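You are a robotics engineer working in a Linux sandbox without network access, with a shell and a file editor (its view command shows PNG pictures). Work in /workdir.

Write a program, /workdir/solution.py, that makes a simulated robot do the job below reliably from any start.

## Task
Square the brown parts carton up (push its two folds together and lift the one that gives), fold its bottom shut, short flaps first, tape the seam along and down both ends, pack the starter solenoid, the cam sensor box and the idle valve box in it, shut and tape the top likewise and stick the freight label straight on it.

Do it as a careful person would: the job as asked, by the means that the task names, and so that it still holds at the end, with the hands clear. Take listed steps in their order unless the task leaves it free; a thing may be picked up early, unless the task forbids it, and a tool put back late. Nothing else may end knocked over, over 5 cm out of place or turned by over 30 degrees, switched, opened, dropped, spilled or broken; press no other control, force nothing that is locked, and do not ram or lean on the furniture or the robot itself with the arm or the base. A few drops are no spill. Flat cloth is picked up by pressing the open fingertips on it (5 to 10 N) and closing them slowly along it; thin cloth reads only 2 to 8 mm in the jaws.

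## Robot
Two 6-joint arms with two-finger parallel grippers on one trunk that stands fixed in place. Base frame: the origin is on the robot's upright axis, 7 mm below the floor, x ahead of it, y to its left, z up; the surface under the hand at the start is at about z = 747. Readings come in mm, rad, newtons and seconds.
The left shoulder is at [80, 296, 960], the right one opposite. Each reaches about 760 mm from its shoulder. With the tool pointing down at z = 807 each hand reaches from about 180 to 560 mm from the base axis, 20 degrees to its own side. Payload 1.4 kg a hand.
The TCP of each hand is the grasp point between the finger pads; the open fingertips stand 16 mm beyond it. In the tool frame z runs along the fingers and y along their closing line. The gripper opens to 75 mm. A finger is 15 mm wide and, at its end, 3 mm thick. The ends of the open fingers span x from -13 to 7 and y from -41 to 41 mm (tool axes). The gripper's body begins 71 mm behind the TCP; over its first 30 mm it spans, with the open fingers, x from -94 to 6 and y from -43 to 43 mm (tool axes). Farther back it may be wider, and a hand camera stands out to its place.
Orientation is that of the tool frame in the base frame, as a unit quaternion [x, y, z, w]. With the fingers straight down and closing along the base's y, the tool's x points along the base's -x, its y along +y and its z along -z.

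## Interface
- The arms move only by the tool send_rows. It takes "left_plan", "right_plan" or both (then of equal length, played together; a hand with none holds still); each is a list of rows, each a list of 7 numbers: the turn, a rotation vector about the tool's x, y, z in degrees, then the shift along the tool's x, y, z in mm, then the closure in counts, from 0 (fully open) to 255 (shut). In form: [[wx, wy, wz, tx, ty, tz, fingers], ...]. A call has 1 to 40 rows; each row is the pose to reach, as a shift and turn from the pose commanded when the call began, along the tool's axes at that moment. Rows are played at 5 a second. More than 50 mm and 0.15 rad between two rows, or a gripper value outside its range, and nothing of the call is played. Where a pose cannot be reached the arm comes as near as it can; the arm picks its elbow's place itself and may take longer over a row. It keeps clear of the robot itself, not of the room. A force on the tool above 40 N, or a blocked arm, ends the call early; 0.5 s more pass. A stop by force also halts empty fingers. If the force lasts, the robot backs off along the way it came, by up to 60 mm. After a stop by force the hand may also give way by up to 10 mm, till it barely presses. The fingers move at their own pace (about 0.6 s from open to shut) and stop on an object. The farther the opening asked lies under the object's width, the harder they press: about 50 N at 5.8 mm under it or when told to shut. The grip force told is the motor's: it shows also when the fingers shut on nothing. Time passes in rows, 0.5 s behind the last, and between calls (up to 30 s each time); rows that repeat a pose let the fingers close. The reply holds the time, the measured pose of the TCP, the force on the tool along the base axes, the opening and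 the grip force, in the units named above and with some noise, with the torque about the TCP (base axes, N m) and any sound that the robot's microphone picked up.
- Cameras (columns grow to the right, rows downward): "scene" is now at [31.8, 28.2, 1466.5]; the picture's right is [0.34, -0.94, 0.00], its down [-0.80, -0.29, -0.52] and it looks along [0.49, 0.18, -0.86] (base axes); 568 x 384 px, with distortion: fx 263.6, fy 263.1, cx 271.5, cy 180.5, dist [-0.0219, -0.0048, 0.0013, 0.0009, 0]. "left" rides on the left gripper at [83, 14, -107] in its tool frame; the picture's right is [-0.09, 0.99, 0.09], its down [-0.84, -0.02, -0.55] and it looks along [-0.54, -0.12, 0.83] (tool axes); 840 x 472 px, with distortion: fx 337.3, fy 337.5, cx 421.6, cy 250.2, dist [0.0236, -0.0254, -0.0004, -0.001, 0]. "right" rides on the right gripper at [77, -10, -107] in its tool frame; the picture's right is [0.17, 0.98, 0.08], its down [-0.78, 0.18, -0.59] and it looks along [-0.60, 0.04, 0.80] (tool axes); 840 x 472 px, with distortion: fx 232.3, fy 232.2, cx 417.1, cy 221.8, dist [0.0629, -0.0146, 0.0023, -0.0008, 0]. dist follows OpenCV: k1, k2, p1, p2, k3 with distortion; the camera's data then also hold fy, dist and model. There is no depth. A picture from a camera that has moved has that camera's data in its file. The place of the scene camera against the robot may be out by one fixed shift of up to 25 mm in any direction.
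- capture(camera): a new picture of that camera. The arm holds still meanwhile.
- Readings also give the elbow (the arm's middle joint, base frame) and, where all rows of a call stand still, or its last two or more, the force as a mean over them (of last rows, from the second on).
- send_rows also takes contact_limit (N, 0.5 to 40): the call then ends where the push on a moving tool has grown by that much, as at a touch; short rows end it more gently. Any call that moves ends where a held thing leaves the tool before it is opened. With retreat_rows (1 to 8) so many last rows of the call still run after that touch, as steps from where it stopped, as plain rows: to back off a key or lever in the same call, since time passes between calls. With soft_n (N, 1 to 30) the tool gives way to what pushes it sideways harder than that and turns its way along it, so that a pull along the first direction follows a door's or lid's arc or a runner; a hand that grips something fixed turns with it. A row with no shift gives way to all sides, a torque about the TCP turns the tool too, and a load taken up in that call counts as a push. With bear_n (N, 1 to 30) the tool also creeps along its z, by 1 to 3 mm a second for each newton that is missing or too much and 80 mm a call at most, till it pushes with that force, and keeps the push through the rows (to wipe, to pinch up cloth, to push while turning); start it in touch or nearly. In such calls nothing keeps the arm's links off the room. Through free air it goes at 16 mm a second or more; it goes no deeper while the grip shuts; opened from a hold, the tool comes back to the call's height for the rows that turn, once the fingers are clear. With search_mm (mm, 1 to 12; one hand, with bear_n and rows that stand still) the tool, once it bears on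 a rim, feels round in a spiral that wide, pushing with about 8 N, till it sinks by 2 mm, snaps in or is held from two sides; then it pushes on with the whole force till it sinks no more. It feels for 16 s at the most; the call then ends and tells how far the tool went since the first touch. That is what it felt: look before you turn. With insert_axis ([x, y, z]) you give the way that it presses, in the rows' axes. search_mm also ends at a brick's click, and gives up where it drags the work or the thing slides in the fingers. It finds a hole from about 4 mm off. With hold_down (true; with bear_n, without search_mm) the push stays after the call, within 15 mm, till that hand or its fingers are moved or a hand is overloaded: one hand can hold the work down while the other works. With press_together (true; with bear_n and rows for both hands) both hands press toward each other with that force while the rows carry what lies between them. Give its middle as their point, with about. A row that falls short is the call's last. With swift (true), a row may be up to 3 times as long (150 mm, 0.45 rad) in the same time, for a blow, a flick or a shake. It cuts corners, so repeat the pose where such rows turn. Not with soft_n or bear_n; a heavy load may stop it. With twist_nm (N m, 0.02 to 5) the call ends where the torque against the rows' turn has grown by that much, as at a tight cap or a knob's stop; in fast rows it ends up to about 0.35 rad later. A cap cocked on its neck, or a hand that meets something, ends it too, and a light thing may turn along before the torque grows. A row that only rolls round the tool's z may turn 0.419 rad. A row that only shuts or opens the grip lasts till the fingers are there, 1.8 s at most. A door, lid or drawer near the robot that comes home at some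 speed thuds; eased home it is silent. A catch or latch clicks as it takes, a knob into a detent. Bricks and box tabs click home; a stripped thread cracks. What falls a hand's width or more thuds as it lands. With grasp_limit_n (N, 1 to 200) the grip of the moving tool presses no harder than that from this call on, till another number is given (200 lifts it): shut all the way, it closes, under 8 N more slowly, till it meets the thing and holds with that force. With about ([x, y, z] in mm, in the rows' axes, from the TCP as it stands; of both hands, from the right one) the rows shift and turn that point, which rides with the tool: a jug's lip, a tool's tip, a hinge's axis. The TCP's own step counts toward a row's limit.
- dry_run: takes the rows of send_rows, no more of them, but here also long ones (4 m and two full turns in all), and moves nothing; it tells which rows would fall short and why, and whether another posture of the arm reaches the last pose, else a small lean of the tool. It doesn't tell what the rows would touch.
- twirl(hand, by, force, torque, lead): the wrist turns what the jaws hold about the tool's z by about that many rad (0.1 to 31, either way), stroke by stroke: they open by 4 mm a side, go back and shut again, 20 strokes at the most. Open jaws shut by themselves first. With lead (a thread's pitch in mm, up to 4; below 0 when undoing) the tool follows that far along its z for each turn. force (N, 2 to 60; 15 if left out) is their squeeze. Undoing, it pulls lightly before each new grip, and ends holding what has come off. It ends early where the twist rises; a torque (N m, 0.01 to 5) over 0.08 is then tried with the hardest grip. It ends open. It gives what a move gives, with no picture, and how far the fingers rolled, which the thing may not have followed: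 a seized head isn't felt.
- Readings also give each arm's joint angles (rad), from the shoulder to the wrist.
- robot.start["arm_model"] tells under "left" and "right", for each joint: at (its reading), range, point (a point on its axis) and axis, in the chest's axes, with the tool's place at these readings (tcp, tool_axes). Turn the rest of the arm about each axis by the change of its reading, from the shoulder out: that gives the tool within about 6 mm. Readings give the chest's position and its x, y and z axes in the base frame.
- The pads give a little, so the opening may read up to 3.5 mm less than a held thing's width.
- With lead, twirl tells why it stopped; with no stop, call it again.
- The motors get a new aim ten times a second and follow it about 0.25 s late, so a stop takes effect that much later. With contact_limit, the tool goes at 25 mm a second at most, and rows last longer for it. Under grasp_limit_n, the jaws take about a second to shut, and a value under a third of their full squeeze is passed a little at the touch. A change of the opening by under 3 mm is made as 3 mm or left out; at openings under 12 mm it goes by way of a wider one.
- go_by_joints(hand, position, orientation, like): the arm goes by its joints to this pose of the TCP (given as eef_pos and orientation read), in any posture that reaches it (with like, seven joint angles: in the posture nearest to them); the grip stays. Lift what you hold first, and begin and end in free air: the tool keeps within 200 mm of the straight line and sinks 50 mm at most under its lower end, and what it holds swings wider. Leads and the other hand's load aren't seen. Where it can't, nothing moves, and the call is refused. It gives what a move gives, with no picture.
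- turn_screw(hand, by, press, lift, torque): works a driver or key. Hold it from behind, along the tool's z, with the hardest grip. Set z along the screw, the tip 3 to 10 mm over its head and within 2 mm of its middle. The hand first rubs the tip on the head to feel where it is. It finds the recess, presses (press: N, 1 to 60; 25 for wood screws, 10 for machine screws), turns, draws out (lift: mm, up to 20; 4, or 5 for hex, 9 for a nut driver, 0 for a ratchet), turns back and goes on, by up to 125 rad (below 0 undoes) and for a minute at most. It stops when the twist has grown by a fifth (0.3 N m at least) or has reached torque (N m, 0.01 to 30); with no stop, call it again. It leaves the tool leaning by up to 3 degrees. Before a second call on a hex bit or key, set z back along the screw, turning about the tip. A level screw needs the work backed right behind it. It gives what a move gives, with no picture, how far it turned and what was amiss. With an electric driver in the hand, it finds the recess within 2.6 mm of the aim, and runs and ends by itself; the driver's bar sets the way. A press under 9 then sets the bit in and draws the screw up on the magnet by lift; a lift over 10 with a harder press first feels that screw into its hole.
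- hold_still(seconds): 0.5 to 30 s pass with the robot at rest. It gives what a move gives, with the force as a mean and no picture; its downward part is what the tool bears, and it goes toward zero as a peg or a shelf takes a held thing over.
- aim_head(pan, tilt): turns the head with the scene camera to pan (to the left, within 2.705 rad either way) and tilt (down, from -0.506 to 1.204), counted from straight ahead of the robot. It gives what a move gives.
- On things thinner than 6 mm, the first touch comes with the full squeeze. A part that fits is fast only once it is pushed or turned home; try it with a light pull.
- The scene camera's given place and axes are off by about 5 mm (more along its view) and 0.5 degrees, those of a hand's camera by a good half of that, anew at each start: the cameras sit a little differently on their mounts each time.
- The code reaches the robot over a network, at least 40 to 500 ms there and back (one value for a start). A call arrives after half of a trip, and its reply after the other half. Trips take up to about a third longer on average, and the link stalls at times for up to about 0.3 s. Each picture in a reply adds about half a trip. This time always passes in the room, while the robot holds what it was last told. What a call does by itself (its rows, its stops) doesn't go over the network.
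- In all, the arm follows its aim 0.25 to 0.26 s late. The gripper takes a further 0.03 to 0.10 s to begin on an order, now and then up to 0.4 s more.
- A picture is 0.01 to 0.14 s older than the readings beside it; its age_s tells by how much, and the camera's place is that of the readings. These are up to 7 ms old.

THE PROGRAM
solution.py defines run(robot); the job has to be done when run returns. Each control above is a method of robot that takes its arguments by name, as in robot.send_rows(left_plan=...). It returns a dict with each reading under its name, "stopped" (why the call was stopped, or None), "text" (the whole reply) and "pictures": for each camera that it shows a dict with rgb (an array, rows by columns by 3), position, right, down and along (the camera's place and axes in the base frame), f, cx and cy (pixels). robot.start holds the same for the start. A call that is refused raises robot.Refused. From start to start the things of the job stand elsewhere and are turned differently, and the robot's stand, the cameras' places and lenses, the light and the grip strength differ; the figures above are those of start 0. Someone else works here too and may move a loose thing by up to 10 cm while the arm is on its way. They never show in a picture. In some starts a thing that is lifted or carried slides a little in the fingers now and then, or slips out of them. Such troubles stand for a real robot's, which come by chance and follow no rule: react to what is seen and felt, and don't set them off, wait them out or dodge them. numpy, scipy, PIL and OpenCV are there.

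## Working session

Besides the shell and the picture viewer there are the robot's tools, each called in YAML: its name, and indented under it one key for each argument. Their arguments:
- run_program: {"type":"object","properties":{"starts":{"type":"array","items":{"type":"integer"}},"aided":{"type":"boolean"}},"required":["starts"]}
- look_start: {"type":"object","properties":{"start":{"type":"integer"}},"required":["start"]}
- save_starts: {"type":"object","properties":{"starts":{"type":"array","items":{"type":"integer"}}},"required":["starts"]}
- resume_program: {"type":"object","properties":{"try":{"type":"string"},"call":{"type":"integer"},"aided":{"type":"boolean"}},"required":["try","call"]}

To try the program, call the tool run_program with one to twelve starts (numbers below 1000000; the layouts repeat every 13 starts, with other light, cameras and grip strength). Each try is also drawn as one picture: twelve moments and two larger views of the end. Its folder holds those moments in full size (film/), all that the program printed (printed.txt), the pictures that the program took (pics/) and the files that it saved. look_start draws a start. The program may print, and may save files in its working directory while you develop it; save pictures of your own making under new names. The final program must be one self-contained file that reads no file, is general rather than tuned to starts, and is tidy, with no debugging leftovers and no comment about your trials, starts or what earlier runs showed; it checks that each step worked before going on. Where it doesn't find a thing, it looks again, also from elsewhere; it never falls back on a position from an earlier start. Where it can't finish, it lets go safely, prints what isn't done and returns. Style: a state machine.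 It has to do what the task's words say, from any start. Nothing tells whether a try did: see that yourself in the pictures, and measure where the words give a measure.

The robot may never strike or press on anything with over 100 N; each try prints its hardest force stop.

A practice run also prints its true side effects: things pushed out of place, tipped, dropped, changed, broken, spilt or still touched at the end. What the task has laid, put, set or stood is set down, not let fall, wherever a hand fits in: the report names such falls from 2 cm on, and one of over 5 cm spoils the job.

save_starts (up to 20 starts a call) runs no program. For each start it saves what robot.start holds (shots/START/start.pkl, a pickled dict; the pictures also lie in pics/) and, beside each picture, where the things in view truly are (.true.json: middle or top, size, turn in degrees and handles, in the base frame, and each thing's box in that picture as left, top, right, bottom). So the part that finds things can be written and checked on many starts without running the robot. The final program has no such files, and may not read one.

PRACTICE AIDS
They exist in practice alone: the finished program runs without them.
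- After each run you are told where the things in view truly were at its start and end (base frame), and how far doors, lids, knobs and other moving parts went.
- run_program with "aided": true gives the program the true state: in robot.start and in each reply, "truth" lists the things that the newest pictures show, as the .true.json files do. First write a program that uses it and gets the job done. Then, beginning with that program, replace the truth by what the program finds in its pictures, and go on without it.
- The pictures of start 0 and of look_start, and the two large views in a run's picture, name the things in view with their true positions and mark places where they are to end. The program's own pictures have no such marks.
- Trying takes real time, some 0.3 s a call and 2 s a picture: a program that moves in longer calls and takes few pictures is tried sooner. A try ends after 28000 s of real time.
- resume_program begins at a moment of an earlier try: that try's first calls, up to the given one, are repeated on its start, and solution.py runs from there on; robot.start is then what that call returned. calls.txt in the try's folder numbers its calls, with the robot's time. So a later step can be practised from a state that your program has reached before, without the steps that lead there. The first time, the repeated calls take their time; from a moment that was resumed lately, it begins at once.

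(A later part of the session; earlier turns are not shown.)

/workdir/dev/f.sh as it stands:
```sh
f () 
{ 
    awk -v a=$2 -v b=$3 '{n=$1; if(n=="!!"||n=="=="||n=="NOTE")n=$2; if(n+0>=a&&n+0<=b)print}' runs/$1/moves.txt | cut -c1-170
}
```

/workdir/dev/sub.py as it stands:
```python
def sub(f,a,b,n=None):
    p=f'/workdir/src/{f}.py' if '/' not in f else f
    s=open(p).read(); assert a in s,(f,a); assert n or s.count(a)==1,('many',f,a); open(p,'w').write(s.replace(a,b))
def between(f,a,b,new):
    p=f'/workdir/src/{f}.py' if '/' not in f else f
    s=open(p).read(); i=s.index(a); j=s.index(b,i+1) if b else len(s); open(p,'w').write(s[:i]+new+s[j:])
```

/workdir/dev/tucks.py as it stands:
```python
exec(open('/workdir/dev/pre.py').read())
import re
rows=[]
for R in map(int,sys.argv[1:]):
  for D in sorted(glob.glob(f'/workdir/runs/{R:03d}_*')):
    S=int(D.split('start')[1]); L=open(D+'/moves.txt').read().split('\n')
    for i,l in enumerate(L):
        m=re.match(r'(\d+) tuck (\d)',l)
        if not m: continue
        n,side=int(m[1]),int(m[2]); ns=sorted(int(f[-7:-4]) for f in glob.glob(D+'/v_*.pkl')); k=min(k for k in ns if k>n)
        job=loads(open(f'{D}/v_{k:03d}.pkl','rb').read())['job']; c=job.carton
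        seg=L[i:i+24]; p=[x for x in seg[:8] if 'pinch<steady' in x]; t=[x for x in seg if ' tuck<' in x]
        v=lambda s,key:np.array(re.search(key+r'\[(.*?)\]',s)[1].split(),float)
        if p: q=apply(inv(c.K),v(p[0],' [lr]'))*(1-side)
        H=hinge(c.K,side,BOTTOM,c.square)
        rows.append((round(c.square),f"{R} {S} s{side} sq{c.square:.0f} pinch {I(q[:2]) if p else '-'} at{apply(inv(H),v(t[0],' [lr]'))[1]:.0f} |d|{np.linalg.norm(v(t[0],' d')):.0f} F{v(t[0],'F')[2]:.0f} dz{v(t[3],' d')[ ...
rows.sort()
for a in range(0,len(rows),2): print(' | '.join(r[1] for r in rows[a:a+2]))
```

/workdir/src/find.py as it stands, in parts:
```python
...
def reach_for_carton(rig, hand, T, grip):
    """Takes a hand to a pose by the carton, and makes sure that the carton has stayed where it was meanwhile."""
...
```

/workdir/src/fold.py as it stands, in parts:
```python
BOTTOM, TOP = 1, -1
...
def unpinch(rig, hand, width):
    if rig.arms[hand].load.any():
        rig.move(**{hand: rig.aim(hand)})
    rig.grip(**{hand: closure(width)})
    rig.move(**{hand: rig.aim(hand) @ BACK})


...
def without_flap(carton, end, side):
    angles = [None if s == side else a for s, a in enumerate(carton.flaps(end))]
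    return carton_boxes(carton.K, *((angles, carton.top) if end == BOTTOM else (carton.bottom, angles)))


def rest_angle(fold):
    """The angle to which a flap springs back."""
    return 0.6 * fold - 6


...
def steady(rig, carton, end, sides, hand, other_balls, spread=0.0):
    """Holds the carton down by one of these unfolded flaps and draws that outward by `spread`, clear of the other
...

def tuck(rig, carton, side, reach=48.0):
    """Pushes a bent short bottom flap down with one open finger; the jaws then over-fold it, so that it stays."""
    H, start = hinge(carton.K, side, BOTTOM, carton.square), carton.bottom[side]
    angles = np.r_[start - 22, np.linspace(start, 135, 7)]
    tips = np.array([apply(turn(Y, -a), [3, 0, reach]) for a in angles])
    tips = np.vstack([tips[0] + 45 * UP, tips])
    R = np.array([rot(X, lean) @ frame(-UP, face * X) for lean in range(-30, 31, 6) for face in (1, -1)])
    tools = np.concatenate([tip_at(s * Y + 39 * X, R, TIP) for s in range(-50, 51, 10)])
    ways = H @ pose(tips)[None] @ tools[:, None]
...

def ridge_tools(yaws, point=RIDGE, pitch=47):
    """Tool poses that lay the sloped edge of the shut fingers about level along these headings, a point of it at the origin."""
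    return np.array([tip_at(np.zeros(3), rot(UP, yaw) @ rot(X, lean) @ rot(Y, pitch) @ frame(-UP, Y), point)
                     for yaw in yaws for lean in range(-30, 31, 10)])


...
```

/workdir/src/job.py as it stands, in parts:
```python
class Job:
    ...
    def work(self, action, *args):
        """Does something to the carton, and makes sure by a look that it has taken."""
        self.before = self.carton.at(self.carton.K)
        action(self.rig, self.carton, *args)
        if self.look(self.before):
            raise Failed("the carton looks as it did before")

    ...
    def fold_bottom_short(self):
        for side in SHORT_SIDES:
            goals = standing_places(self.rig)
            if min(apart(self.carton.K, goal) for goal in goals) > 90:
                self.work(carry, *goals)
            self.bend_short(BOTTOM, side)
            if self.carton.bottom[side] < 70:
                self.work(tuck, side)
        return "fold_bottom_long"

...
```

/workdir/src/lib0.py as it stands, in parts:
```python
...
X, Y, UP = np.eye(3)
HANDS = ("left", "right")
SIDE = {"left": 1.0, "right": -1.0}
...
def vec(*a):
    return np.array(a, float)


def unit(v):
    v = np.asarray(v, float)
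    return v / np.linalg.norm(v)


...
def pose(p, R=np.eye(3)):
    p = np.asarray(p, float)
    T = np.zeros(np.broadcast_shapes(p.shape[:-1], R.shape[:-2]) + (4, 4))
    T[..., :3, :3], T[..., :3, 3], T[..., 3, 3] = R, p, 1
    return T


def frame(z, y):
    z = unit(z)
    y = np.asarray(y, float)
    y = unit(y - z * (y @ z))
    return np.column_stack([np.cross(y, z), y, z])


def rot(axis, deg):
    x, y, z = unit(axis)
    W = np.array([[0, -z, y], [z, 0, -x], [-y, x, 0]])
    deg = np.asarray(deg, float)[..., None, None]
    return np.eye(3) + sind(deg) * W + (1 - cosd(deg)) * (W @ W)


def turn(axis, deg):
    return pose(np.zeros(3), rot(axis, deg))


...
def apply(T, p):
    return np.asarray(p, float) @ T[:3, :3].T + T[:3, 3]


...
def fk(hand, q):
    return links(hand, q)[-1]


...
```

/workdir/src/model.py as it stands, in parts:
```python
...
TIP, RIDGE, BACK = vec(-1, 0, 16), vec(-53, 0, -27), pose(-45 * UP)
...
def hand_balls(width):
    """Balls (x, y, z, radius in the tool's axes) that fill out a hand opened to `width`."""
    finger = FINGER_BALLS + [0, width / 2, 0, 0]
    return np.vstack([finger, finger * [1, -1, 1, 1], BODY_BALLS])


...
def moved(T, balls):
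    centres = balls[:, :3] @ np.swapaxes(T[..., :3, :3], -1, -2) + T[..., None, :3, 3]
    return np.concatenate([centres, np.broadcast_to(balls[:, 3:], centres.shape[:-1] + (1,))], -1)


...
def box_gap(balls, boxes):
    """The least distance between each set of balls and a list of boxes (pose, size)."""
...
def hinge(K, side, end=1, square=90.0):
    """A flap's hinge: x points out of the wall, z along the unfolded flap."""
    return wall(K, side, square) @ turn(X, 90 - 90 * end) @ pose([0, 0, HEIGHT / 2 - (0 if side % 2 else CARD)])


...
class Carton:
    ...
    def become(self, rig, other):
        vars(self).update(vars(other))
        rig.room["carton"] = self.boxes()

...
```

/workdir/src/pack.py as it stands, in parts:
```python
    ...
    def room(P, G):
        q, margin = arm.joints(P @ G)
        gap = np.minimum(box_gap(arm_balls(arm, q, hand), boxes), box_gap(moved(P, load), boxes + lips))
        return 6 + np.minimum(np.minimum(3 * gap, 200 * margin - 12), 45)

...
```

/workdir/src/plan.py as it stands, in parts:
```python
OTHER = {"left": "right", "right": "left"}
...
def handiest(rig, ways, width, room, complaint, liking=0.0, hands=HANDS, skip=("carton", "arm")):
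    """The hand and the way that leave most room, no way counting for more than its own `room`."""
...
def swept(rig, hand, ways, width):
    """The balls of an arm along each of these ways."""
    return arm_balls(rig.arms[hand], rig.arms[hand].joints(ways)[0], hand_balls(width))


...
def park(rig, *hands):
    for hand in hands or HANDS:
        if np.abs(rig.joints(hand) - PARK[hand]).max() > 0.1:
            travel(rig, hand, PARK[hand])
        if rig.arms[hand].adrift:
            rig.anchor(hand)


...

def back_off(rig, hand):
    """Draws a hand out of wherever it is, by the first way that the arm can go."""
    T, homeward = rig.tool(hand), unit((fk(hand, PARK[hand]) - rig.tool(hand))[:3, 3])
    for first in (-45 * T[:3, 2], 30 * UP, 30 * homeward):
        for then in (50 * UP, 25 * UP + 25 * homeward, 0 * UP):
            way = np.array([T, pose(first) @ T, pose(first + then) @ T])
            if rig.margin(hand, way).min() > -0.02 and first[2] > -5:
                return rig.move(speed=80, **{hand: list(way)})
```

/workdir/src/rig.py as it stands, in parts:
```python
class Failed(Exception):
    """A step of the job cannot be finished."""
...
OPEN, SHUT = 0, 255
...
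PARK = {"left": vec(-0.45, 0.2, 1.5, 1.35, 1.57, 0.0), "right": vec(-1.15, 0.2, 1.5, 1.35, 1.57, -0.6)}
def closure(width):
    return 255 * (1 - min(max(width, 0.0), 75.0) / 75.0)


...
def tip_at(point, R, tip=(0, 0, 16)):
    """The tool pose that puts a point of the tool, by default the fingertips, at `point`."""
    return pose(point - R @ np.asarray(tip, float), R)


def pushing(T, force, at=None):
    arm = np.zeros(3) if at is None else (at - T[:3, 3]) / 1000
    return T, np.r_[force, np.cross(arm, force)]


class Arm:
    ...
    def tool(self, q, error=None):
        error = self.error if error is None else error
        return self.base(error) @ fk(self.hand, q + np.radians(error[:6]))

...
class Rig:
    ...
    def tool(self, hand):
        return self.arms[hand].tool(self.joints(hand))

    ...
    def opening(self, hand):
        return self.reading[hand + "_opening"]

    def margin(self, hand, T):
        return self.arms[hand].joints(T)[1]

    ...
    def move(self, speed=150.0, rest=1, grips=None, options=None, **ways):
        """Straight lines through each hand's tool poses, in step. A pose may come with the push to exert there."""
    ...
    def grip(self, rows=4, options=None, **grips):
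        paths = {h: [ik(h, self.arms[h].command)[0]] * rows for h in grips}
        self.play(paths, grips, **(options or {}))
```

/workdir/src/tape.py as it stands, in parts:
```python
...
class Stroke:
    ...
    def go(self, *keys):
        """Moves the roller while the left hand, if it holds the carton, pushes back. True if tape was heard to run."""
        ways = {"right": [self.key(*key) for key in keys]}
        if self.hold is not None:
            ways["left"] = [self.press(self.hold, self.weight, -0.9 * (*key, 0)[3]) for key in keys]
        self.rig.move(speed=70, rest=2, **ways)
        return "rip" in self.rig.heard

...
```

```bash
cd /workdir && cat src/rig.py; python3 dev/tucks.py 99 103 105 | tail -80
```

```text
class Failed(Exception):
    """A step of the job cannot be finished."""


class Slipped(Failed):
    """What the fingers held has left them."""


OPEN, SHUT = 0, 255
STIFFNESS = vec(80, 80, 80, 10, 10, 10)
PARK = {"left": vec(-0.45, 0.2, 1.5, 1.35, 1.57, 0.0), "right": vec(-1.15, 0.2, 1.5, 1.35, 1.57, -0.6)}


def closure(width):
    return 255 * (1 - min(max(width, 0.0), 75.0) / 75.0)


def apart(A, B):
    """How far two poses lie apart in mm, a turn counting as its arc at a third of a metre."""
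    return max(np.linalg.norm(A[:3, 3] - B[:3, 3]), 330 * np.linalg.norm(rotvec(A[:3, :3].T @ B[:3, :3])))


def tip_at(point, R, tip=(0, 0, 16)):
    """The tool pose that puts a point of the tool, by default the fingertips, at `point`."""
    return pose(point - R @ np.asarray(tip, float), R)


def pushing(T, force, at=None):
    arm = np.zeros(3) if at is None else (at - T[:3, 3]) / 1000
    return T, np.r_[force, np.cross(arm, force)]


class Arm:
    """One arm: its calibration (joint offsets, base and camera mount) and its last command."""

    def __init__(self, hand, start):
        self.hand = hand
        self.error = np.zeros(18)
        self.command = pose_of(start, hand)
        self.mount = inv(self.command) @ View(start["pictures"][hand]).T
        self.grip, self.adrift, self.shunned = OPEN, False, ()
        self.load = np.zeros(6)
        self.lead = np.zeros(6)
        self.take()

    def take(self, balls=np.zeros((0, 4)), weight=0.0, middle=np.zeros(3), seat=None):
        """Notes what the hand holds: balls round it, its weight and its centre of mass, all in the tool's axes,
        and a pose of the tool at which it can be set down."""
        self.held, self.weight, self.middle, self.seat = balls, weight, middle, seat

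    def lead_for(self, q, load=np.zeros(6)):
        """How far the soft joints' command has to lead for the hand to bear what it holds and to exert `load`."""
        torque = (torques(self.hand, q, load[:3], moment=load[3:])
                  + torques(self.hand, q, self.weight * UP, apply(fk(self.hand, q), self.middle)))
        return np.clip(q + torque / STIFFNESS, JOINT_LO, JOINT_HI) - q

    def base(self, error):
        foot = pose([60, 300 * SIDE[self.hand], SHOULDER_Z - 40])
        return foot @ small_pose(error[6:12]) @ inv(foot)

    def tool(self, q, error=None):
        error = self.error if error is None else error
        return self.base(error) @ fk(self.hand, q + np.radians(error[:6]))

    def camera(self, q, error=None):
        error = self.error if error is None else error
        return self.tool(q, error) @ self.mount @ small_pose(error[12:])

    def joints(self, T):
        return ik(self.hand, inv(self.base(self.error)) @ T, np.radians(self.error[:6]))

    def aim(self):
        return self.tool(ik(self.hand, self.command)[0] - self.lead)

    def shun(self, T):
        """Notes a pose that the hand did not get to, so that later plans keep away from it."""
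        self.shunned += (self.joints(T)[0],)


class Rig:
    """Moves both arms in calibrated coordinates, takes calibrated pictures and keeps what is known of the room."""

    def __init__(self, robot):
        self.robot = robot
        self.reading = robot.start
        self.arms = {h: Arm(h, robot.start) for h in HANDS}
        self.scene_error = np.zeros(6)
        self.table = 742.0
        self.outline = self.card_seen = None
        self.room, self.things, self.heard = {}, {}, []

    def joints(self, hand):
        return ik(hand, pose_of(self.reading, hand))[0]

    def tool(self, hand):
        return self.arms[hand].tool(self.joints(hand))

    def aim(self, hand):
        return self.arms[hand].aim()

    def opening(self, hand):
        return self.reading[hand + "_opening"]

    def margin(self, hand, T):
        return self.arms[hand].joints(T)[1]

    def raw_view(self, camera):
        return View(self.robot.capture(camera=camera)["pictures"][camera])

    def scene_pose(self, T, error):
        return pose(T[:3, 3] + error[:3], small_pose(error)[:3, :3] @ T[:3, :3])

    def look(self, camera="scene"):
        view = self.raw_view(camera)
        if camera == "scene":
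            view.T = self.scene_pose(view.T, self.scene_error)
        else:
            arm = self.arms[camera]
            view.T = arm.camera(ik(camera, view.T @ inv(arm.mount))[0])
        return view

    def in_short_rows(self, paths):
        rows = [{h: ik(h, self.arms[h].command)[0] for h in paths}]
        for goal in zip(*paths.values()):
            last, goal = rows[-1], dict(zip(paths, goal))
            length = max(apart(fk(h, last[h]), fk(h, goal[h])) for h in paths)
            count = 1 if length < 47 else math.ceil(length / 35)
            rows += [{h: last[h] + (goal[h] - last[h]) * k / count for h in paths} for k in range(1, count + 1)]
        return {h: [row[h] for row in rows[1:]] for h in paths}

    def play(self, paths, grips=None, **options):
        """Plays lists of joint readings, one a row."""
        for hand, grip in (grips or {}).items():
            self.arms[hand].grip = grip
        paths, self.heard = self.in_short_rows(paths), []
        count = len(next(iter(paths.values())))
        size = math.ceil(count / math.ceil(count / 40))
        for first in range(0, count, size):
            plans = {}
            for hand, path in paths.items():
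                arm = self.arms[hand]
                steps = [inv(arm.command) @ fk(hand, q) for q in path[first:first + size]]
                plans[hand + "_plan"] = [
                    [*np.degrees(rotvec(D[:3, :3])).tolist(), *D[:3, 3].tolist(), float(arm.grip)] for D in steps]
            self.reading = self.robot.send_rows(**plans, **options)
            self.heard += [sound for line in self.reading["text"].splitlines() if line.startswith("heard:")
                           for sound in line[6:].replace(",", " ").split()]
            self.check_arrival({hand: path[first:first + size][-1] for hand, path in paths.items()})

    def check_arrival(self, goals):
        stopped, short = self.reading["stopped"], False
        for hand, arm in self.arms.items():
            missed = False
            if hand in goals:
                arm.command = fk(hand, goals[hand])
                if f"{hand} hand out of reach" in self.reading["text"]:
                    arm.adrift, missed = True, apart(self.tool(hand), arm.aim()) > 15
            if missed:
                arm.shun(arm.aim())
            if stopped or missed:
                arm.command, arm.adrift, short = pose_of(self.reading, hand), True, True
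                arm.load, arm.lead = np.zeros(6), arm.lead_for(self.joints(hand))
        if stopped:
            raise (Slipped if "left the tool" in stopped else Failed)(f"a move ended early, {stopped.split(';')[0]}")
        if short:
            raise Failed("a move fell short")

    def move(self, speed=150.0, rest=1, grips=None, options=None, **ways):
        """Straight lines through each hand's tool poses, in step. A pose may come with the push to exert there."""
        ways = {h: [k if isinstance(k, tuple) else (k, np.zeros(6)) for k in (w if isinstance(w, list) else [w])]
                for h, w in ways.items()}
        last = {h: (self.aim(h), self.arms[h].load) for h in ways}
        paths, leads = {h: [] for h in ways}, {}
        for k in range(max(map(len, ways.values()))):
            goal = {h: w[min(k, len(w) - 1)] for h, w in ways.items()}
            length = max(apart(last[h][0], goal[h][0]) + 6 * np.linalg.norm((goal[h][1] - last[h][1])[:3])
                         + 30 * np.linalg.norm((goal[h][1] - last[h][1])[3:]) for h in ways)
            count = max(1, math.ceil(length / (speed / 5)))
            for h in ways:
                for s in np.arange(1, count + 1) / count:
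                    T, load = blend(last[h][0], goal[h][0], s), (1 - s) * last[h][1] + s * goal[h][1]
                    q, margin = self.arms[h].joints(T)
                    if margin < -0.03:
                        raise Failed(f"a pose is out of the {h} hand's reach")
                    leads[h] = self.arms[h].lead_for(q, load)
                    paths[h].append(q + leads[h])
            last = goal
        for h in ways:
            self.arms[h].load, self.arms[h].lead = last[h][1], leads[h]
        self.play({h: p + p[-1:] * rest for h, p in paths.items()}, grips, **(options or {}))

    def swing(self, rest=1, grips=None, step=44.0, **goals):
        """Joint-space moves through the joint readings or tool poses given for each hand."""
        paths = {}
        for hand, way in goals.items():
            arm = self.arms[hand]
            last, paths[hand] = ik(hand, arm.command)[0], []
            for goal in [way] if isinstance(way, np.ndarray) else way:
                if goal.ndim == 2:
                    goal, margin = arm.joints(goal)
                    if margin < -0.03:
                        raise Failed(f"a pose is out of the {hand} hand's reach")
                arm.load, arm.lead = np.zeros(6), arm.lead_for(goal)
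                goal = goal + arm.lead
                probe = [fk(hand, q) for q in np.linspace(last, goal, 13)]
                rate = max(apart(a, b) for a, b in zip(probe, probe[1:]))
                paths[hand] += list(np.linspace(last, goal, max(1, math.ceil(12 * rate / step)) + 1)[1:])
                last = goal
        count = max(map(len, paths.values())) + rest
        self.play({h: p + p[-1:] * (count - len(p)) for h, p in paths.items()}, grips)

    def anchor(self, hand):
        """Rows count from the last command, which a stop leaves unknown; this commands a known pose again."""
        arm = self.arms[hand]
        with suppress(self.robot.Refused):
            self.reading = self.robot.go_by_joints(hand=hand, position=arm.command[:3, 3].tolist(),
                                                   orientation=Rot.from_matrix(arm.command[:3, :3]).as_quat().tolist())
            arm.adrift = False

    def grip(self, rows=4, options=None, **grips):
        paths = {h: [ik(h, self.arms[h].command)[0]] * rows for h in grips}
        self.play(paths, grips, **(options or {}))
103 95 s0 sq84 pinch [-113 16] at20 |d|3 F3 dz4 | 103 97 s0 sq84 pinch [-112 16] at22 |d|9 F3 dz3
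105 106 s0 sq84 pinch [-111 17] at21 |d|4 F4 dz0 | 105 109 s0 sq84 pinch [-47 82] at26 |d|51 F19 dz20
105 88 s0 sq84 pinch [-112 17] at18 |d|1 F3 dz6 | 99 78 s0 sq84 pinch [-113 15] at16 |d|7 F4 dz0
99 80 s0 sq84 pinch [-113 17] at22 |d|5 F2 dz4 | 99 81 s0 sq84 pinch [-114 16] at20 |d|4 F3 dz9
103 94 s0 sq85 pinch [-114 16] at20 |d|6 F4 dz0 | 103 94 s2 sq85 pinch [-23 80] at-40 |d|7 F1 dz0
105 107 s0 sq85 pinch [-114 16] at19 |d|4 F2 dz0 | 105 108 s0 sq85 pinch [-115 16] at20 |d|5 F3 dz6
103 91 s0 sq86 pinch [-114 15] at30 |d|7 F2 dz0 | 103 96 s2 sq86 pinch [-33 -82] at-40 |d|4 F4 dz1
103 98 s0 sq86 pinch [-112 16] at28 |d|5 F3 dz5 | 105 100 s0 sq86 pinch [-114 0] at31 |d|7 F4 dz0
105 104 s0 sq86 pinch [-114 16] at30 |d|8 F2 dz4 | 105 105 s0 sq86 pinch [-113 14] at32 |d|5 F3 dz0
105 107 s2 sq86 pinch [-23 81] at-41 |d|5 F4 dz2 | 105 109 s2 sq86 pinch [-24 83] at-30 |d|41 F13 dz11
105 88 s2 sq86 pinch [-23 82] at-37 |d|32 F16 dz19 | 105 88 s2 sq86 pinch [-24 83] at-30 |d|34 F17 dz8
99 82 s0 sq86 pinch [-113 16] at28 |d|2 F3 dz7 | 99 83 s0 sq86 pinch [-113 15] at31 |d|7 F3 dz6
99 83 s2 sq86 pinch [-33 -81] at-40 |d|5 F4 dz1 | 99 84 s0 sq86 pinch [-113 15] at30 |d|5 F3 dz0
99 86 s0 sq86 pinch [-113 15] at26 |d|5 F2 dz0 | 99 87 s0 sq86 pinch [-112 15] at29 |d|3 F3 dz0
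103 91 s2 sq87 pinch [-32 -82] at-41 |d|6 F3 dz1 | 103 92 s0 sq87 pinch [-115 0] at31 |d|7 F3 dz7
103 95 s2 sq87 pinch [-32 -82] at-40 |d|5 F3 dz3 | 103 96 s0 sq87 pinch [-114 0] at30 |d|8 F2 dz0
103 98 s2 sq87 pinch [-23 82] at-39 |d|4 F3 dz4 | 103 99 s0 sq87 pinch [-114 1] at28 |d|4 F3 dz0
103 99 s2 sq87 pinch [-32 -82] at-39 |d|5 F3 dz0 | 105 100 s2 sq87 pinch [-31 -80] at-37 |d|3 F4 dz4
105 101 s0 sq87 pinch [-114 1] at33 |d|9 F2 dz2 | 105 101 s2 sq87 pinch [-25 83] at-39 |d|4 F3 dz2
105 104 s2 sq87 pinch [-25 81] at-40 |d|5 F4 dz3 | 105 105 s2 sq87 pinch [-32 -80] at-37 |d|2 F4 dz4
105 106 s2 sq87 pinch [-23 81] at-39 |d|4 F4 dz2 | 105 89 s2 sq87 pinch [-32 -82] at-40 |d|5 F3 dz3
99 79 s2 sq87 pinch [-31 -83] at-36 |d|2 F4 dz3 | 99 80 s2 sq87 pinch [-32 -84] at-42 |d|8 F3 dz3
99 81 s2 sq87 pinch [-33 -84] at-41 |d|5 F3 dz1 | 99 84 s2 sq87 pinch [-24 82] at-40 |d|4 F4 dz3
99 85 s0 sq87 pinch [-114 0] at30 |d|9 F3 dz6 | 99 85 s2 sq87 pinch [-32 -81] at-40 |d|5 F3 dz2
99 87 s2 sq87 pinch [-31 -81] at-38 |d|5 F3 dz4 | 103 89 s0 sq88 pinch [-115 0] at31 |d|8 F3 dz4
103 89 s2 sq88 pinch [-31 -82] at-40 |d|6 F4 dz2 | 103 90 s0 sq88 pinch [-115 1] at30 |d|9 F2 dz6
103 90 s2 sq88 pinch [-25 81] at-40 |d|6 F3 dz2 | 103 92 s2 sq88 pinch [-25 81] at-38 |d|3 F3 dz4
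103 93 s2 sq88 pinch [-31 -83] at-40 |d|4 F3 dz2 | 103 97 s2 sq88 pinch [-31 -82] at-43 |d|8 F3 dz0
105 102 s0 sq88 pinch [-114 -1] at32 |d|8 F3 dz0 | 105 102 s2 sq88 pinch [-32 -83] at-42 |d|9 F3 dz2
105 108 s2 sq88 pinch [-33 -82] at-41 |d|6 F3 dz1 | 105 89 s0 sq88 pinch [-115 0] at31 |d|8 F3 dz6
99 78 s2 sq88 pinch [-26 81] at-40 |d|5 F3 dz1 | 99 79 s0 sq88 pinch [-112 1] at32 |d|8 F4 dz6
99 82 s2 sq88 pinch [-30 -81] at-40 |d|4 F4 dz2 | 99 86 s2 sq88 pinch [-30 -82] at-39 |d|5 F3 dz0
103 93 s0 sq89 pinch [-115 1] at30 |d|8 F2 dz2
```

```bash
cd /workdir && python3 - <<'E'
exec(open('/workdir/dev/sub.py').read())
between('fold','def tuck(','def ridge_tools(','''def tuck(rig, carton, side, spread_first, reach=48.0):
    """Pushes a bent short bottom flap down with one open finger; the jaws then over-fold it, so that it stays.
    The other hand steadies the carton, and leaves the long flap that a skew puts in the way free, or spreads it."""
    H, start = hinge(carton.K, side, BOTTOM, carton.square), carton.bottom[side]
    angles = np.r_[start - 22, np.linspace(start, 135, 7)]
    tips = np.array([apply(turn(Y, -a), [3, 0, reach]) for a in angles])
    tips = np.vstack([tips[0] + 45 * UP, tips])
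    R = np.array([rot(X, lean) @ frame(-UP, face * X) for lean in range(-30, 31, 6) for face in (1, -1)])
    tools = np.concatenate([tip_at(s * Y + 39 * X, R, TIP) for s in range(-50, 51, 10)])
    ways = H @ pose(tips)[None] @ tools[:, None]
    own = box_gap(moved(ways, hand_balls(75)), without_flap(carton, BOTTOM, side)).min(1)
    hand, way = handiest(rig, ways, 75, 3 * own, "a short flap is out of reach", [[8 * SIDE[h] * H[1, 0]] for h in HANDS])
    holds = [([s for s in (2 - side, 3 - side) if carton.bottom[s] < 15], 0), ([side + 1], 9)]
    steadied = any(steady(rig, carton, BOTTOM, sides, OTHER[hand], swept(rig, hand, way[::2], 75), spread)
                   for sides, spread in (holds[::-1] if spread_first else holds))
    reach_for_carton(rig, hand, way[0], OPEN)
    rig.move(speed=70, rest=2, **{hand: [pushing(T, -np.interp(a - start, (0, 30), (0, 5)) * UP, apply(H, tip))
                                         for T, a, tip in zip(way[1:], angles, tips[1:])]})
    folded = np.linalg.norm((rig.tool(hand) - way[-1])[:3, 3]) < 20
    if folded:
        for width in (55, 38, 24):
            depth = math.sqrt(reach ** 2 - min(width - 7, 34) ** 2)
            T = pose(H[:3, :3] @ (vec(3 - width / 2, 0, -depth) - tips[-1] - 39 * X)) @ way[-1]
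            with suppress(Slipped):
                rig.move(speed=60, rest=2, grips={hand: closure(width)}, **{hand: pushing(T, -3 * UP)})
        folded = (rig.tool(hand) - T)[2, 3] > -2.5
        rig.grip(rows=2, **{hand: closure(62)})
    rig.move(speed=70, grips={hand: OPEN}, **{hand: [way[-1], way[-3], pose(70 * UP) @ way[-3]]})
    if folded:
        carton.become(rig, carton.folded(BOTTOM, side, rest_angle(157)))
    park(rig, hand)
    if steadied:
        unpinch(rig, OTHER[hand], 40)
    if not folded:
        raise Failed("a short flap has not gone in")


''')
sub('job','self.work(tuck, side)','self.work(tuck, side, self.tries % 2)')
between('plan','def back_off(',None,'''def back_off(rig, hand):
    """Draws a hand out of wherever it is, by the first way that the arm can go."""
    T, homeward = rig.tool(hand), unit((fk(hand, PARK[hand]) - rig.tool(hand))[:3, 3])
    for first in (-45 * T[:3, 2], 30 * UP, 30 * homeward):
        for then in (50 * UP, 25 * UP + 25 * homeward, 0 * UP):
            way = np.array([T, pose(first) @ T, pose(first + then) @ T])
            gaps = box_gap(swept(rig, hand, way, rig.opening(hand)), rig.room["robot"])
            if rig.margin(hand, way).min() > -0.02 and first[2] > -5 and gaps.min() > min(gaps[0] - 2, 15):
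                with suppress(Failed):
                    rig.move(speed=80, **{hand: list(way)})
                return
''')
E
grep -n "back_off" src/*.py; . dev/f.sh; f 105_start103 52 64; tail -30 $(ls -d */105_start103 2>/dev/null || ls -d 105_start103)/log.txt; cat src/pack.py
```

```text
src/job.py:272:                back_off(rig, hand)
src/plan.py:154:def back_off(rig, hand):
  52 lay_gun<move_gun r[381 -623 782] d[3 -1 5] r[-1 0 0] F[-1 1 -4] o21.7
  53 lay_gun<move_gun r[385 -623 784] d[7 -1 7] r[0 -1 0] F[0 0 0] o54.7
  54 lay_gun<move_gun r[378 -622 833] d[0 -1 -4] r[0 0 0] F[0 0 -1] o54.7
  55 travel<park r[168 -599 1004] d[1 -1 -1] r[0 0 0] F[0 0 1] o54.7
55 restage [0 0 0]
55  place restage [370 120 -12] 19
  56 travel<fetch l[339 80 860] d[0 3 -1] r[0 0 0] F[0 0 1] o66.9
57  confirm cam sensor box [358 73 -12] [356 72 -12] 0.96 0.91 T[354 73 765 -13 0]
  58 descend<fetch l[347 70 787] d[10 -7 12] r[-2 -3 0] F[0 0 3] o66.9
  59 fetch<restage l[337 78 776] d[0 1 0] r[0 0 0] F[0 0 0] o0.0
!! 59 the cam sensor box is not in the hand as it should be @ check_held<fetch<restage<make_room
== 59 make_room 1 119 s cpu 12
  60 withdraw<step l[337 78 776] d[0 1 0] r[0 0 0] F[0 0 1] o0.0 r[168 -599 1004] d[1 -1 -1] r[0 0 0] F[0 0 0] o54.7
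  61 withdraw<step l[337 77 776] d[0 0 1] r[-1 0 0] F[0 1 0] o20.1
NOTE 62 ["left hand out of reach, approached as far as the arm can: row 3 (row 3: the arm would meet the robot's body; short by 4.0 mm and 0.0 rad)"]
!! 62 a move fell short @ check_arrival<back_off<withdraw<step
  62 back_off<withdraw l[321 80 795] d[0 0 0] r[0 0 0] F[1 0 0] o20.1
== 62 make_room 2 124 s cpu 12
  63 withdraw<step l[321 80 795] d[0 0 0] r[0 0 0] F[0 0 0] o20.1 r[168 -599 1004] d[1 -1 -1] r[0 0 0] F[0 -1 0] o54.7
  64 withdraw<step l[321 80 795] d[0 0 0] r[0 0 0] F[1 0 -1] o39.9
46  locate feeder [531 264 -11] 1.0 0.67 T[529 262 821 -101 0]
46  locate idle valve box [509 109 -159] 0.97 0.66 T[506 108 770 21 0]
46  locate cam sensor box [358 73 -12] 0.96 0.8 T[354 73 765 -13 0]
46  locate starter solenoid [374 253 131] 0.97 0.72 T[389 261 768 132 0]
== 46 make_room 0 85 s cpu 12
46  place gun_stand [430 -570 32] 22
46 move_gun [430 -570 32]
48  confirm gun [447 -501 -35] [446 -501 -35] 1.0 0.57 T[447 -501 775 -36 0]
55 restage [0 0 0]
55  place restage [370 120 -12] 19
57  confirm cam sensor box [358 73 -12] [356 72 -12] 0.96 0.91 T[354 73 765 -13 0]
!! 59 the cam sensor box is not in the hand as it should be @ check_held<fetch<restage<make_room
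== 59 make_room 1 119 s cpu 12
NOTE 62 ["left hand out of reach, approached as far as the arm can: row 3 (row 3: the arm would meet the robot's body; short by 4.0 mm and 0.0 rad)"]
!! 62 a move fell short @ check_arrival<back_off<withdraw<step
== 62 make_room 2 124 s cpu 12
NOTE 65 ["left hand out of reach, approached as far as the arm can: row 2 (row 2: the arm would meet the robot's body; short by 13.0 mm and 0.0 rad)"]
!! 65 a move fell short @ check_arrival<back_off<withdraw<step
== 65 make_room 3 128 s cpu 12
NOTE 68 ["left hand out of reach, approached as far as the arm can: row 2 (row 2: the arm would meet the robot's body; short by 14.0 mm and 0.0 rad)"]
!! 68 a move fell short @ check_arrival<back_off<withdraw<step
== 68 make_room 4 133 s cpu 12
NOTE 71 ["left hand out of reach, approached as far as the arm can: row 2 (row 2: the arm would meet the robot's body; short by 14.0 mm and 0.0 rad)"]
!! 71 a move fell short @ check_arrival<back_off<withdraw<step
== 71 make_room 5 137 s cpu 12
NOTE 74 ["left hand out of reach, approached as far as the arm can: row 2 (row 2: the arm would meet the robot's body; short by 16.0 mm and 0.0 rad)"]
!! 74 a move fell short @ check_arrival<back_off<withdraw<step
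NOTE 77 ["left hand out of reach, approached as far as the arm can: row 2 (row 2: the arm would meet the robot's body; short by 15.0 mm and 0.0 rad)"]
!! 77 a move fell short @ check_arrival<back_off<withdraw<give_up
END 77 make_room 146 s cpu 12
def pick_room(rig, part, P, G):
    """The room that each grasp leaves at the part's place P, and which way round the part is best taken for it."""
    rooms = [leeway(rig, "left", np.stack([T @ G, pose(85 * UP) @ T @ G], 1), (part.name, "arm", "bench"), part.gape)
             for T in (P, P @ turn(UP, 180))]
    over_bench = box_gap(moved(P @ G, hand_balls(part.gape)), rig.room["bench"])
    return np.minimum(np.max(rooms, 0), 4 * over_bench + 4), P @ turn(UP, 180 * np.argmax(rooms, 0))


def floor_of(rig, carton):
    """Axes on the floor of the upright carton, x along it toward the robot."""
    return pose([*carton.K[:2, 3], rig.table + 2 * CARD], rot(UP, heading(-np.sign(carton.K[0, 0]) * carton.K[:3, 0])))


def packing_rooms(rig, carton, parts):
    yield 50 * rig.margin("left", floor_of(rig, carton) @ pose([-36, -32, 40], rot(Y, 25) @ frame(-UP, -Y))) - 3
    yield on_bench(rig, *carton.K[:2, 3]) - 50
    yield footing(rig, carton.boxes()) + 5
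    for part in parts:
        yield box_gap(np.r_[part.P[:3, 3], 0][None], [(carton.K, (LENGTH, WIDTH, 400))]) / 8


def way_in(rig, carton, part, packed, takes):
    """A grasp that `takes` allows, the tool's poses from the part's seat up out of the carton, and their least room.

    The first two parts lie side by side at the far end, the last one before them. A beam search finds the way."""
    floor, half, chance = floor_of(rig, carton), part.size / 2, np.random.default_rng(0)
    boxes = carton_boxes(carton.K, (None,) * 4, carton.top) + [box for other in packed for box in other.boxes(floor @ other.P)]
    lips = [(T @ pose(FLAP / 2 * UP), (24, size[1], 14)) for T, size in boxes[4:8]]
    arm, hand, load = rig.arms["left"], hand_balls(part.size[1] + 8), part.balls() - [0, 0, 0, 3]

    def room(P, G):
        q, margin = arm.joints(P @ G)
        gap = np.minimum(box_gap(arm_balls(arm, q, hand), boxes), box_gap(moved(P, load), boxes + lips))
        return 6 + np.minimum(np.minimum(3 * gap, 200 * margin - 12), 45)

    low, high = (((-60, 34, 0, -26, 0), (-42, 48, 12, 0, 18)),
                 ((-60, -44, 0, -26, -18), (-42, -24, 26, 4, 4)),
                 ((94 - half[0], -20, -6, 6, -4), (110 - half[0], 20, 14, 32, 16)))[len(packed)]
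    u, v, along, tilt, lean = chance.uniform(low, high, (3000, 5)).T
    G = part.grasp(along, -tilt)
    P = floor @ pose(np.column_stack([u, v, half[2] * cosd(lean) + half[1] * np.abs(sind(lean))]),
                     rot(UP, chance.uniform(-5, 5, len(u))) @ rot(X, lean))
    least = room(P, G)
    keep = np.argsort(-least)[:200]
    ways, G, least = P[keep, None], G[keep], np.minimum(least[keep], takes(G[keep]))
    cost = np.exp(-least / 6)
    for _ in range(14):
        keep = np.repeat(np.argsort(cost)[:25], 40)
        last, step = ways[keep, -1], chance.uniform(-1, 1, (len(keep), 5))
        P = pose(last[:, :3, 3] + step[:, :3] * [7, 5, 0] + 13.5 * UP,
                 rot(X, 4 * step[:, 2]) @ rot(Y, 5 * step[:, 3]) @ rot(UP, 2 * step[:, 4]) @ last[:, :3, :3])
        now, ahead = room(P, G[keep]), room(pose(25 * UP) @ P, G[keep])
        ways, G, least = np.concatenate([ways[keep], P[:, None]], 1), G[keep], np.minimum(least[keep], now)
        cost = cost[keep] + np.exp(-now / 6) + 0.1 * np.exp(-ahead / 12) + 0.003 * (step ** 2).sum(1)
    best = np.argmin(cost)
    return G[best], ways[best] @ G[best], least[best]


def check_held(rig, part):
    if abs(rig.opening("left") + 2 - part.size[1]) > 8:
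        raise Failed(f"the {part.name} is not in the hand as it should be")


def fetch(rig, part, G, held):
    """Takes a last look at a part, grips it with the tool at G and lifts it; it then sits in the hand as `held`."""
    P = pick_room(rig, part, part.P, G[None])[1][0]
    travel(rig, "left", pose(85 * UP) @ P @ G, closure(part.gape), rest=3)
    part.confirm(rig, "left")
    way_round = turn(UP, 180 * (part.P[:3, 0] @ P[:3, 0] < 0))
    if apart(part.P @ way_round, P) > 130:
        raise Failed(f"the {part.name} lies otherwise than it seemed to")
    P, part.lost = part.P @ way_round, True
    descend(rig, "left", P @ G)
    rig.grip(rows=7, options={"grasp_limit_n": part.squeeze}, left=SHUT)
    check_held(rig, part)
    part.hold(rig, "left", way_round @ held)
    try:
        rig.move(speed=60, left=pose(50 * UP) @ P @ G)
    except Slipped:
        rig.grip(rows=7, left=SHUT)
        check_held(rig, part)
        rig.move(speed=60, left=pose(50 * UP) @ P @ G)
        rig.anchor("left")
    check_held(rig, part)


def let_go(rig, hand, gap):
    """Lets what the hand holds bear on what is under it, and opens by that much."""
    rig.arms[hand].take()
    rig.move(speed=60, rest=2, **{hand: pushing(rig.aim(hand), -0.5 * UP)})
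    rig.grip(rows=3, options={"grasp_limit_n": 200}, **{hand: closure(rig.opening(hand) + gap)})


def restaging_grasps(rig, part):
    """The best grasps of a part where it lies, how it then sits in the hand, and the room that each leaves."""
    along, tilt, lean, deeper = np.reshape(np.meshgrid(vec(-24, 0, 24) / part.weight, range(-50, 51, 10), range(-16, 17, 8), (0, 0.6)),
                                           (4, -1))
    G, held = part.grasp(along, tilt, lean, deeper), part.grasp(along, tilt, 0, deeper)
    sure = 24 - np.abs(lean) - 0.06 * part.weight * np.abs(tilt - 20) - 0.2 * np.abs(along) + 8 * deeper
    taken = np.minimum(pick_room(rig, part, part.P, G)[0] + 0.2 * sure - 3, sure)
    keep = np.argsort(-taken)[:50]
    return G[keep], held[keep], taken[keep]


def restage(rig, part, wanted):
    """Sets a part down anew, where the grasp `wanted` can take it. A part that is hemmed in is drawn out first."""
    G, held, taken = restaging_grasps(rig, part)
    plain = part.grasp(np.zeros(5), np.arange(-40, 41, 20))
    if taken[0] < 9 and draw_out(rig, part, lambda P: pick_room(rig, part, P, plain)[0].max()):
        G, held, taken = restaging_grasps(rig, part)

    def at(x, y, yaw):
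        return pose([x, y, part.P[2, 3]], rot(UP, yaw))

    def rooms(place):
        yield footing(rig, part.boxes(at(*place)), (part.name,)) - 20
        yield on_bench(rig, *place[:2]) - 40
        yield pick_room(rig, part, at(*place), wanted[None])[0][0] - 8
        yield np.minimum(taken, pick_room(rig, part, at(*place), held)[0]).max()

    places = places_round(vec(400, 210, heading(part.P[:3, 0])), range(-120, 121, 30), range(-120, 181, 30), range(-90, 90, 30))
    place, room = roomiest(places, rooms, min(18, taken.max()))
    if room <= 0:
        raise Failed(f"the {part.name} is out of reach")
    laid, P = pick_room(rig, part, at(*place), held)
    k = np.argmax(np.minimum(taken, laid))
    way_round = inv(part.P) @ pick_room(rig, part, part.P, G)[1][k]
    fetch(rig, part, G[k], held[k])
    travel(rig, "left", pose(40 * UP) @ P[k] @ held[k], rest=0)
    rig.move(speed=70, left=P[k] @ held[k])
    part.lay(rig, P[k] @ way_round)
    part.lost = False
    let_go(rig, "left", 30)
    rig.move(left=pose(60 * UP) @ P[k] @ held[k])


def put_in(rig, carton, part, G, way):
    """Takes a part down the way to its seat in the carton; from then on its pose counts from the carton's floor."""
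    try:
        fetch(rig, part, G, G)
        travel(rig, "left", way[-1])
        rig.move(speed=70, rest=2, left=list(way[-2::-1]))
        if (rig.tool("left") - way[0])[2, 3] > 14:
            rig.move(speed=90, left=list(way[2:]))
            raise Failed(f"the {part.name} does not go down into the carton")
    except Failed:
        over_carton = (np.abs((inv(carton.K) @ rig.tool("left"))[:2, 3]) < [LENGTH / 2, WIDTH / 2]).all()
        if rig.opening("left") > 15 or not over_carton:
            raise
    P = rig.tool("left") @ inv(G)
    part.P = inv(floor_of(rig, carton)) @ pose([*P[:2, 3], rig.table + 2 * CARD + part.size[2] / 2], rot(UP, heading(P[:3, 0])))
    del rig.things[part.name]
    let_go(rig, "left", 11)
    rig.move(speed=90, left=[*way[1:][way[1:, 2, 3] > rig.aim("left")[2, 3]], way[-1]])
```

```bash
cd /workdir && ls; ls runs 2>/dev/null | tail -3; cat dev/f.sh; sed -n 1,60p dev/pre.py; cat src/model.py
```

```text
b
crop
dev
last
mk
pics
runs
shots
show2
solution.py
src
start0
105_start109
105_start88
105_start89
f () 
{ 
    awk -v a=$2 -v b=$3 '{n=$1; if(n=="!!"||n=="=="||n=="NOTE")n=$2; if(n+0>=a&&n+0<=b)print}' runs/$1/moves.txt | cut -c1-170
}
import os,json,glob,sys,time
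for _f in ['src/'+m for m in 'lib0 vis0 rig calib model plan see find fold tape turn pack top label job'.split()]: exec(compile(open(f'/workdir/{_f}.py').read(),f'/workdir/{_f}.py','exec'))
_w=open('/workdir/dev/wrap.py').read()
exec(compile(_w if 'WRAP' in globals() else _w.split("@around(Rig,'play')")[0],'/workdir/dev/wrap.py','exec'))
sys.path.insert(0,'/workdir/dev')
from mont import mont
LAY=pickle.load(open('/workdir/dev/lay.pkl','rb')); LS=[0,1,2,3,4,5,6,7,9,10,11,12]
def load(f):
    d=json.load(open(f[:-4]+'.json')); d['rgb']=cv2.imread(f)[...,::-1]; return View(d)
def loadsnap(f):
    v=View.__new__(View); v.__dict__.update(pickle.load(open(f[:-4]+'.pkl','rb'))); v.rgb=cv2.imread(f)[...,::-1].copy(); return v
def overlay(view,solids,scale=2,col=(0,255,255),im=None):
    if im is None: im=cv2.resize(view.rgb[...,::-1],None,fx=scale,fy=scale,interpolation=cv2.INTER_CUBIC)
    for p in view.project(np.concatenate(solids)[:,0]): cv2.circle(im,tuple(np.round((p+.5)*scale-.5).astype(int).tolist()),int(scale>2),col,-1)
    return im
def world(s):
    """job with things found from the data run 078"""
    d=pickle.load(open(f'/workdir/runs/078_start{s}/ck_cal.pkl','rb'))
    class R: start=pickle.load(open('/workdir/shots/8/start.pkl','rb')); Refused=KeyboardInterrupt
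    job=Job(R); rig=job.rig
    for h in HANDS: rig.arms[h].__dict__.update(d['rig']['arms'][h])
    for k in ('reading','scene_error','table'): setattr(rig,k,d['rig'][k])
    rig.room=fixtures(rig.table)
    p=np.concatenate(pickle.load(open('/workdir/dev/inl.pkl','rb'))[s]); p=p[cKDTree(p).query_ball_point(p,35,return_length=True)>=5][:,:2]+rig.scene_error[:2]; rig.outline=cv2.convexHull(p.astype(np.float32))
    v=loadsnap(glob.glob(f'/workdir/runs/078_start{s}/s_*_m.png')[0]); rig.look=lambda camera='scene':v
    job.state=job.find_things(); del rig.look
    return job
def rundir(r,s=None): return sorted(glob.glob(f'/workdir/runs/{r:03d}_start{"*" if s is None else s}'))[0]
def at(r,s,n):
    """job and view at call n of a run"""
    D=rundir(r,s); d=loads(open((glob.glob(f'{D}/v_{n:03d}.pkl')+glob.glob(f'{D}/ck_{n:03d}.pkl'))[0],'rb').read()); job=d['job']; job.truth=d['truth']; v=None
    if hasattr(job.rig,'last_view'):
        cam,T=job.rig.last_view; ns=sorted(int(f[-7:-4]) for f in glob.glob(f'{D}/v_*.pkl')); pics=sorted(glob.glob(f'{D}/pics/*.png'))
        v=load(pics[ns.index(n)-len(ns)]); v.T=T; job.rig.look=lambda camera='scene':v
    return job,job.rig,v
def P3(P): return I([*P[:2,3],heading(P[:3,0])])
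_world=world
def world(s): return loads(open('/workdir/runs/079_start8/ck_046.pkl','rb').read())['job'] if s==8 else _world(s)
FINGER_BALLS = np.array([[-1, 1, 12, 4], [2, 2, 2, 5], [-10, 2, 2, 5], [-20, 3, -8, 5], [0, 4, -14, 7], [-16, 5, -20, 7],
                         [-32, 5, -22, 6], [-2, 8, -35, 9], [-25, 8, -37, 10], [-48, 8, -39, 9], [-5, 12, -54, 12],
                         [-35, 12, -55, 12], [-62, 12, -56, 12], [-88, 12, -59, 10]], float)
BODY_BALLS = np.array([[x, y, -76, 17] for x in (-10, -44, -78) for y in (-35, 0, 35)]
                      + [[-44, 0, z, 30] for z in (-105, -140, -175)]
                      + [[x, 0, -126, 9] for x in (0, 20, 40, 60)] + [[86, 0, -122, 24]], float)
TIP, RIDGE, BACK = vec(-1, 0, 16), vec(-53, 0, -27), pose(-45 * UP)
LENGTH, WIDTH, HEIGHT, FLAP, CARD = 230.0, 160.0, 101.0, 80.0, 3.5


def hand_balls(width):
    """Balls (x, y, z, radius in the tool's axes) that fill out a hand opened to `width`."""
    finger = FINGER_BALLS + [0, width / 2, 0, 0]
    return np.vstack([finger, finger * [1, -1, 1, 1], BODY_BALLS])


def behind_tips():
    balls = hand_balls(0.0)
    return balls[balls[:, 2] < -5]


def moved(T, balls):
    centres = balls[:, :3] @ np.swapaxes(T[..., :3, :3], -1, -2) + T[..., None, :3, 3]
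    return np.concatenate([centres, np.broadcast_to(balls[:, 3:], centres.shape[:-1] + (1,))], -1)


def arm_balls(arm, q, tool_balls):
    """Balls round an arm and its hand, in the base frame, for one posture or many."""
    shoulder, elbow, pitch, wrist, axis, T = links(arm.hand, q + np.radians(arm.error[:6]))
    centres = [elbow + s * (pitch - elbow) for s in np.linspace(0, 1, 6)]
    over = np.cross(pitch - elbow, np.cross(pitch - wrist, axis)) / WRIST
    centres += [elbow + s * (pitch - elbow) + 0.24 * (1 - s) * over for s in (0.27, 0.48)]
    centres += [(shoulder + elbow) / 2, wrist + 62 * axis]
    base = arm.base(arm.error)
    centres = apply(base, np.stack(centres, -2))
    radii = np.broadcast_to(vec(60, 65, 58, 50, 42, 42, 57, 44, 48, 40)[:, None], centres.shape[:-1] + (1,))
    return np.concatenate([np.concatenate([centres, radii], -1), moved(base @ T, tool_balls)], -2)


def box_gap(balls, boxes):
    """The least distance between each set of balls and a list of boxes (pose, size)."""
    gap = np.full(balls.shape[:-2], 1e3)
    for T, size in boxes:
        d = np.abs(apply(inv(T), balls[..., :3])) - np.asarray(size) / 2
        d = np.sqrt((np.maximum(d, 0) ** 2).sum(-1)) + np.minimum(d.max(-1), 0)
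        gap = np.minimum(gap, (d - balls[..., 3]).min(-1))
    return gap


def ball_gap(balls, others):
    a, b = balls[..., :3], others[..., :3]
    squares = (a * a).sum(-1)[..., None] + (b * b).sum(-1)[..., None, :] - 2 * a @ np.swapaxes(b, -1, -2)
    return (np.sqrt(np.maximum(squares, 0)) - balls[..., 3:] - others[..., None, :, 3]).min((-1, -2))


def wall(K, side, square=90.0):
    """A wall's middle, x pointing out of it. Sides 0 to 3: right end, back, left end, front."""
    across = WIDTH / 2 * vec(cosd(square), sind(square), 0)
    place = (LENGTH / 2 * X, across + 2 * Y, -LENGTH / 2 * X, -across - 2 * Y)[side]
    return K @ pose(place, rot(UP, 90 * side + (0 if side % 2 else square - 90)))


def hinge(K, side, end=1, square=90.0):
    """A flap's hinge: x points out of the wall, z along the unfolded flap."""
    return wall(K, side, square) @ turn(X, 90 - 90 * end) @ pose([0, 0, HEIGHT / 2 - (0 if side % 2 else CARD)])


def carton_boxes(K, upper=(0, 0, 0, 0), lower=(0, 0, 0, 0), square=90.0):
    """The walls and flaps of the carton about its middle K (x along the seam), the flaps folded by those angles."""
    boxes = [(wall(K, side, square), (CARD, (WIDTH, LENGTH)[side % 2], HEIGHT)) for side in range(4)]
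    return boxes + [(hinge(K, side, end, square) @ turn(Y, -angles[side]) @ pose([0, 0, FLAP / 2]),
                     (CARD, (WIDTH, LENGTH)[side % 2] - 6, FLAP))
                    for end, angles in ((1, upper), (-1, lower)) for side in range(4) if angles[side] is not None]


def lying(table, x, y, yaw, square):
    """The middle of a carton that lies on its front wall, whose middle is at x, y, the bottom toward the robot."""
    return (pose([x, y, table + CARD / 2], rot(UP, yaw) @ rot(X, 90))
            @ pose([WIDTH / 2 * cosd(square), WIDTH / 2 * sind(square) + 2, 0]))


class Carton:
    """The carton's middle K, the angle between its walls, and how far its bottom and top flaps are folded."""

    def __init__(self, K, square=90.0, bottom=(0, 0, 0, 0), top=(0, 0, 0, 0)):
        self.K, self.square, self.bottom, self.top = K, square, np.array(bottom, float), np.array(top, float)

    def boxes(self, K=None):
        return carton_boxes(self.K if K is None else K, self.bottom, self.top, self.square)

    def shifted(self, x, y, yaw):
        return pose(self.K[:3, 3] + [x, y, 0], rot(UP, yaw) @ self.K[:3, :3])

    def placed(self, x, y, yaw):
        """Its pose at x, y, turned the short way till its seam runs along yaw."""
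        return self.shifted(x - self.K[0, 3], y - self.K[1, 3], wrap(yaw - heading(self.K[:3, 0]), 180))

    def at(self, K):
        return Carton(K, self.square, self.bottom, self.top)

    def become(self, rig, other):
        vars(self).update(vars(other))
        rig.room["carton"] = self.boxes()

    def flaps(self, end):
        return self.bottom if end > 0 else self.top

    def folded(self, end, side, angle):
        other = self.at(self.K)
        other.flaps(end)[side] = angle
        return other


def outline_balls(boxes, radius=4.0):
    points = np.concatenate(box_edges(boxes))[::4, 0]
    return np.column_stack([points, np.full(len(points), radius)])
```

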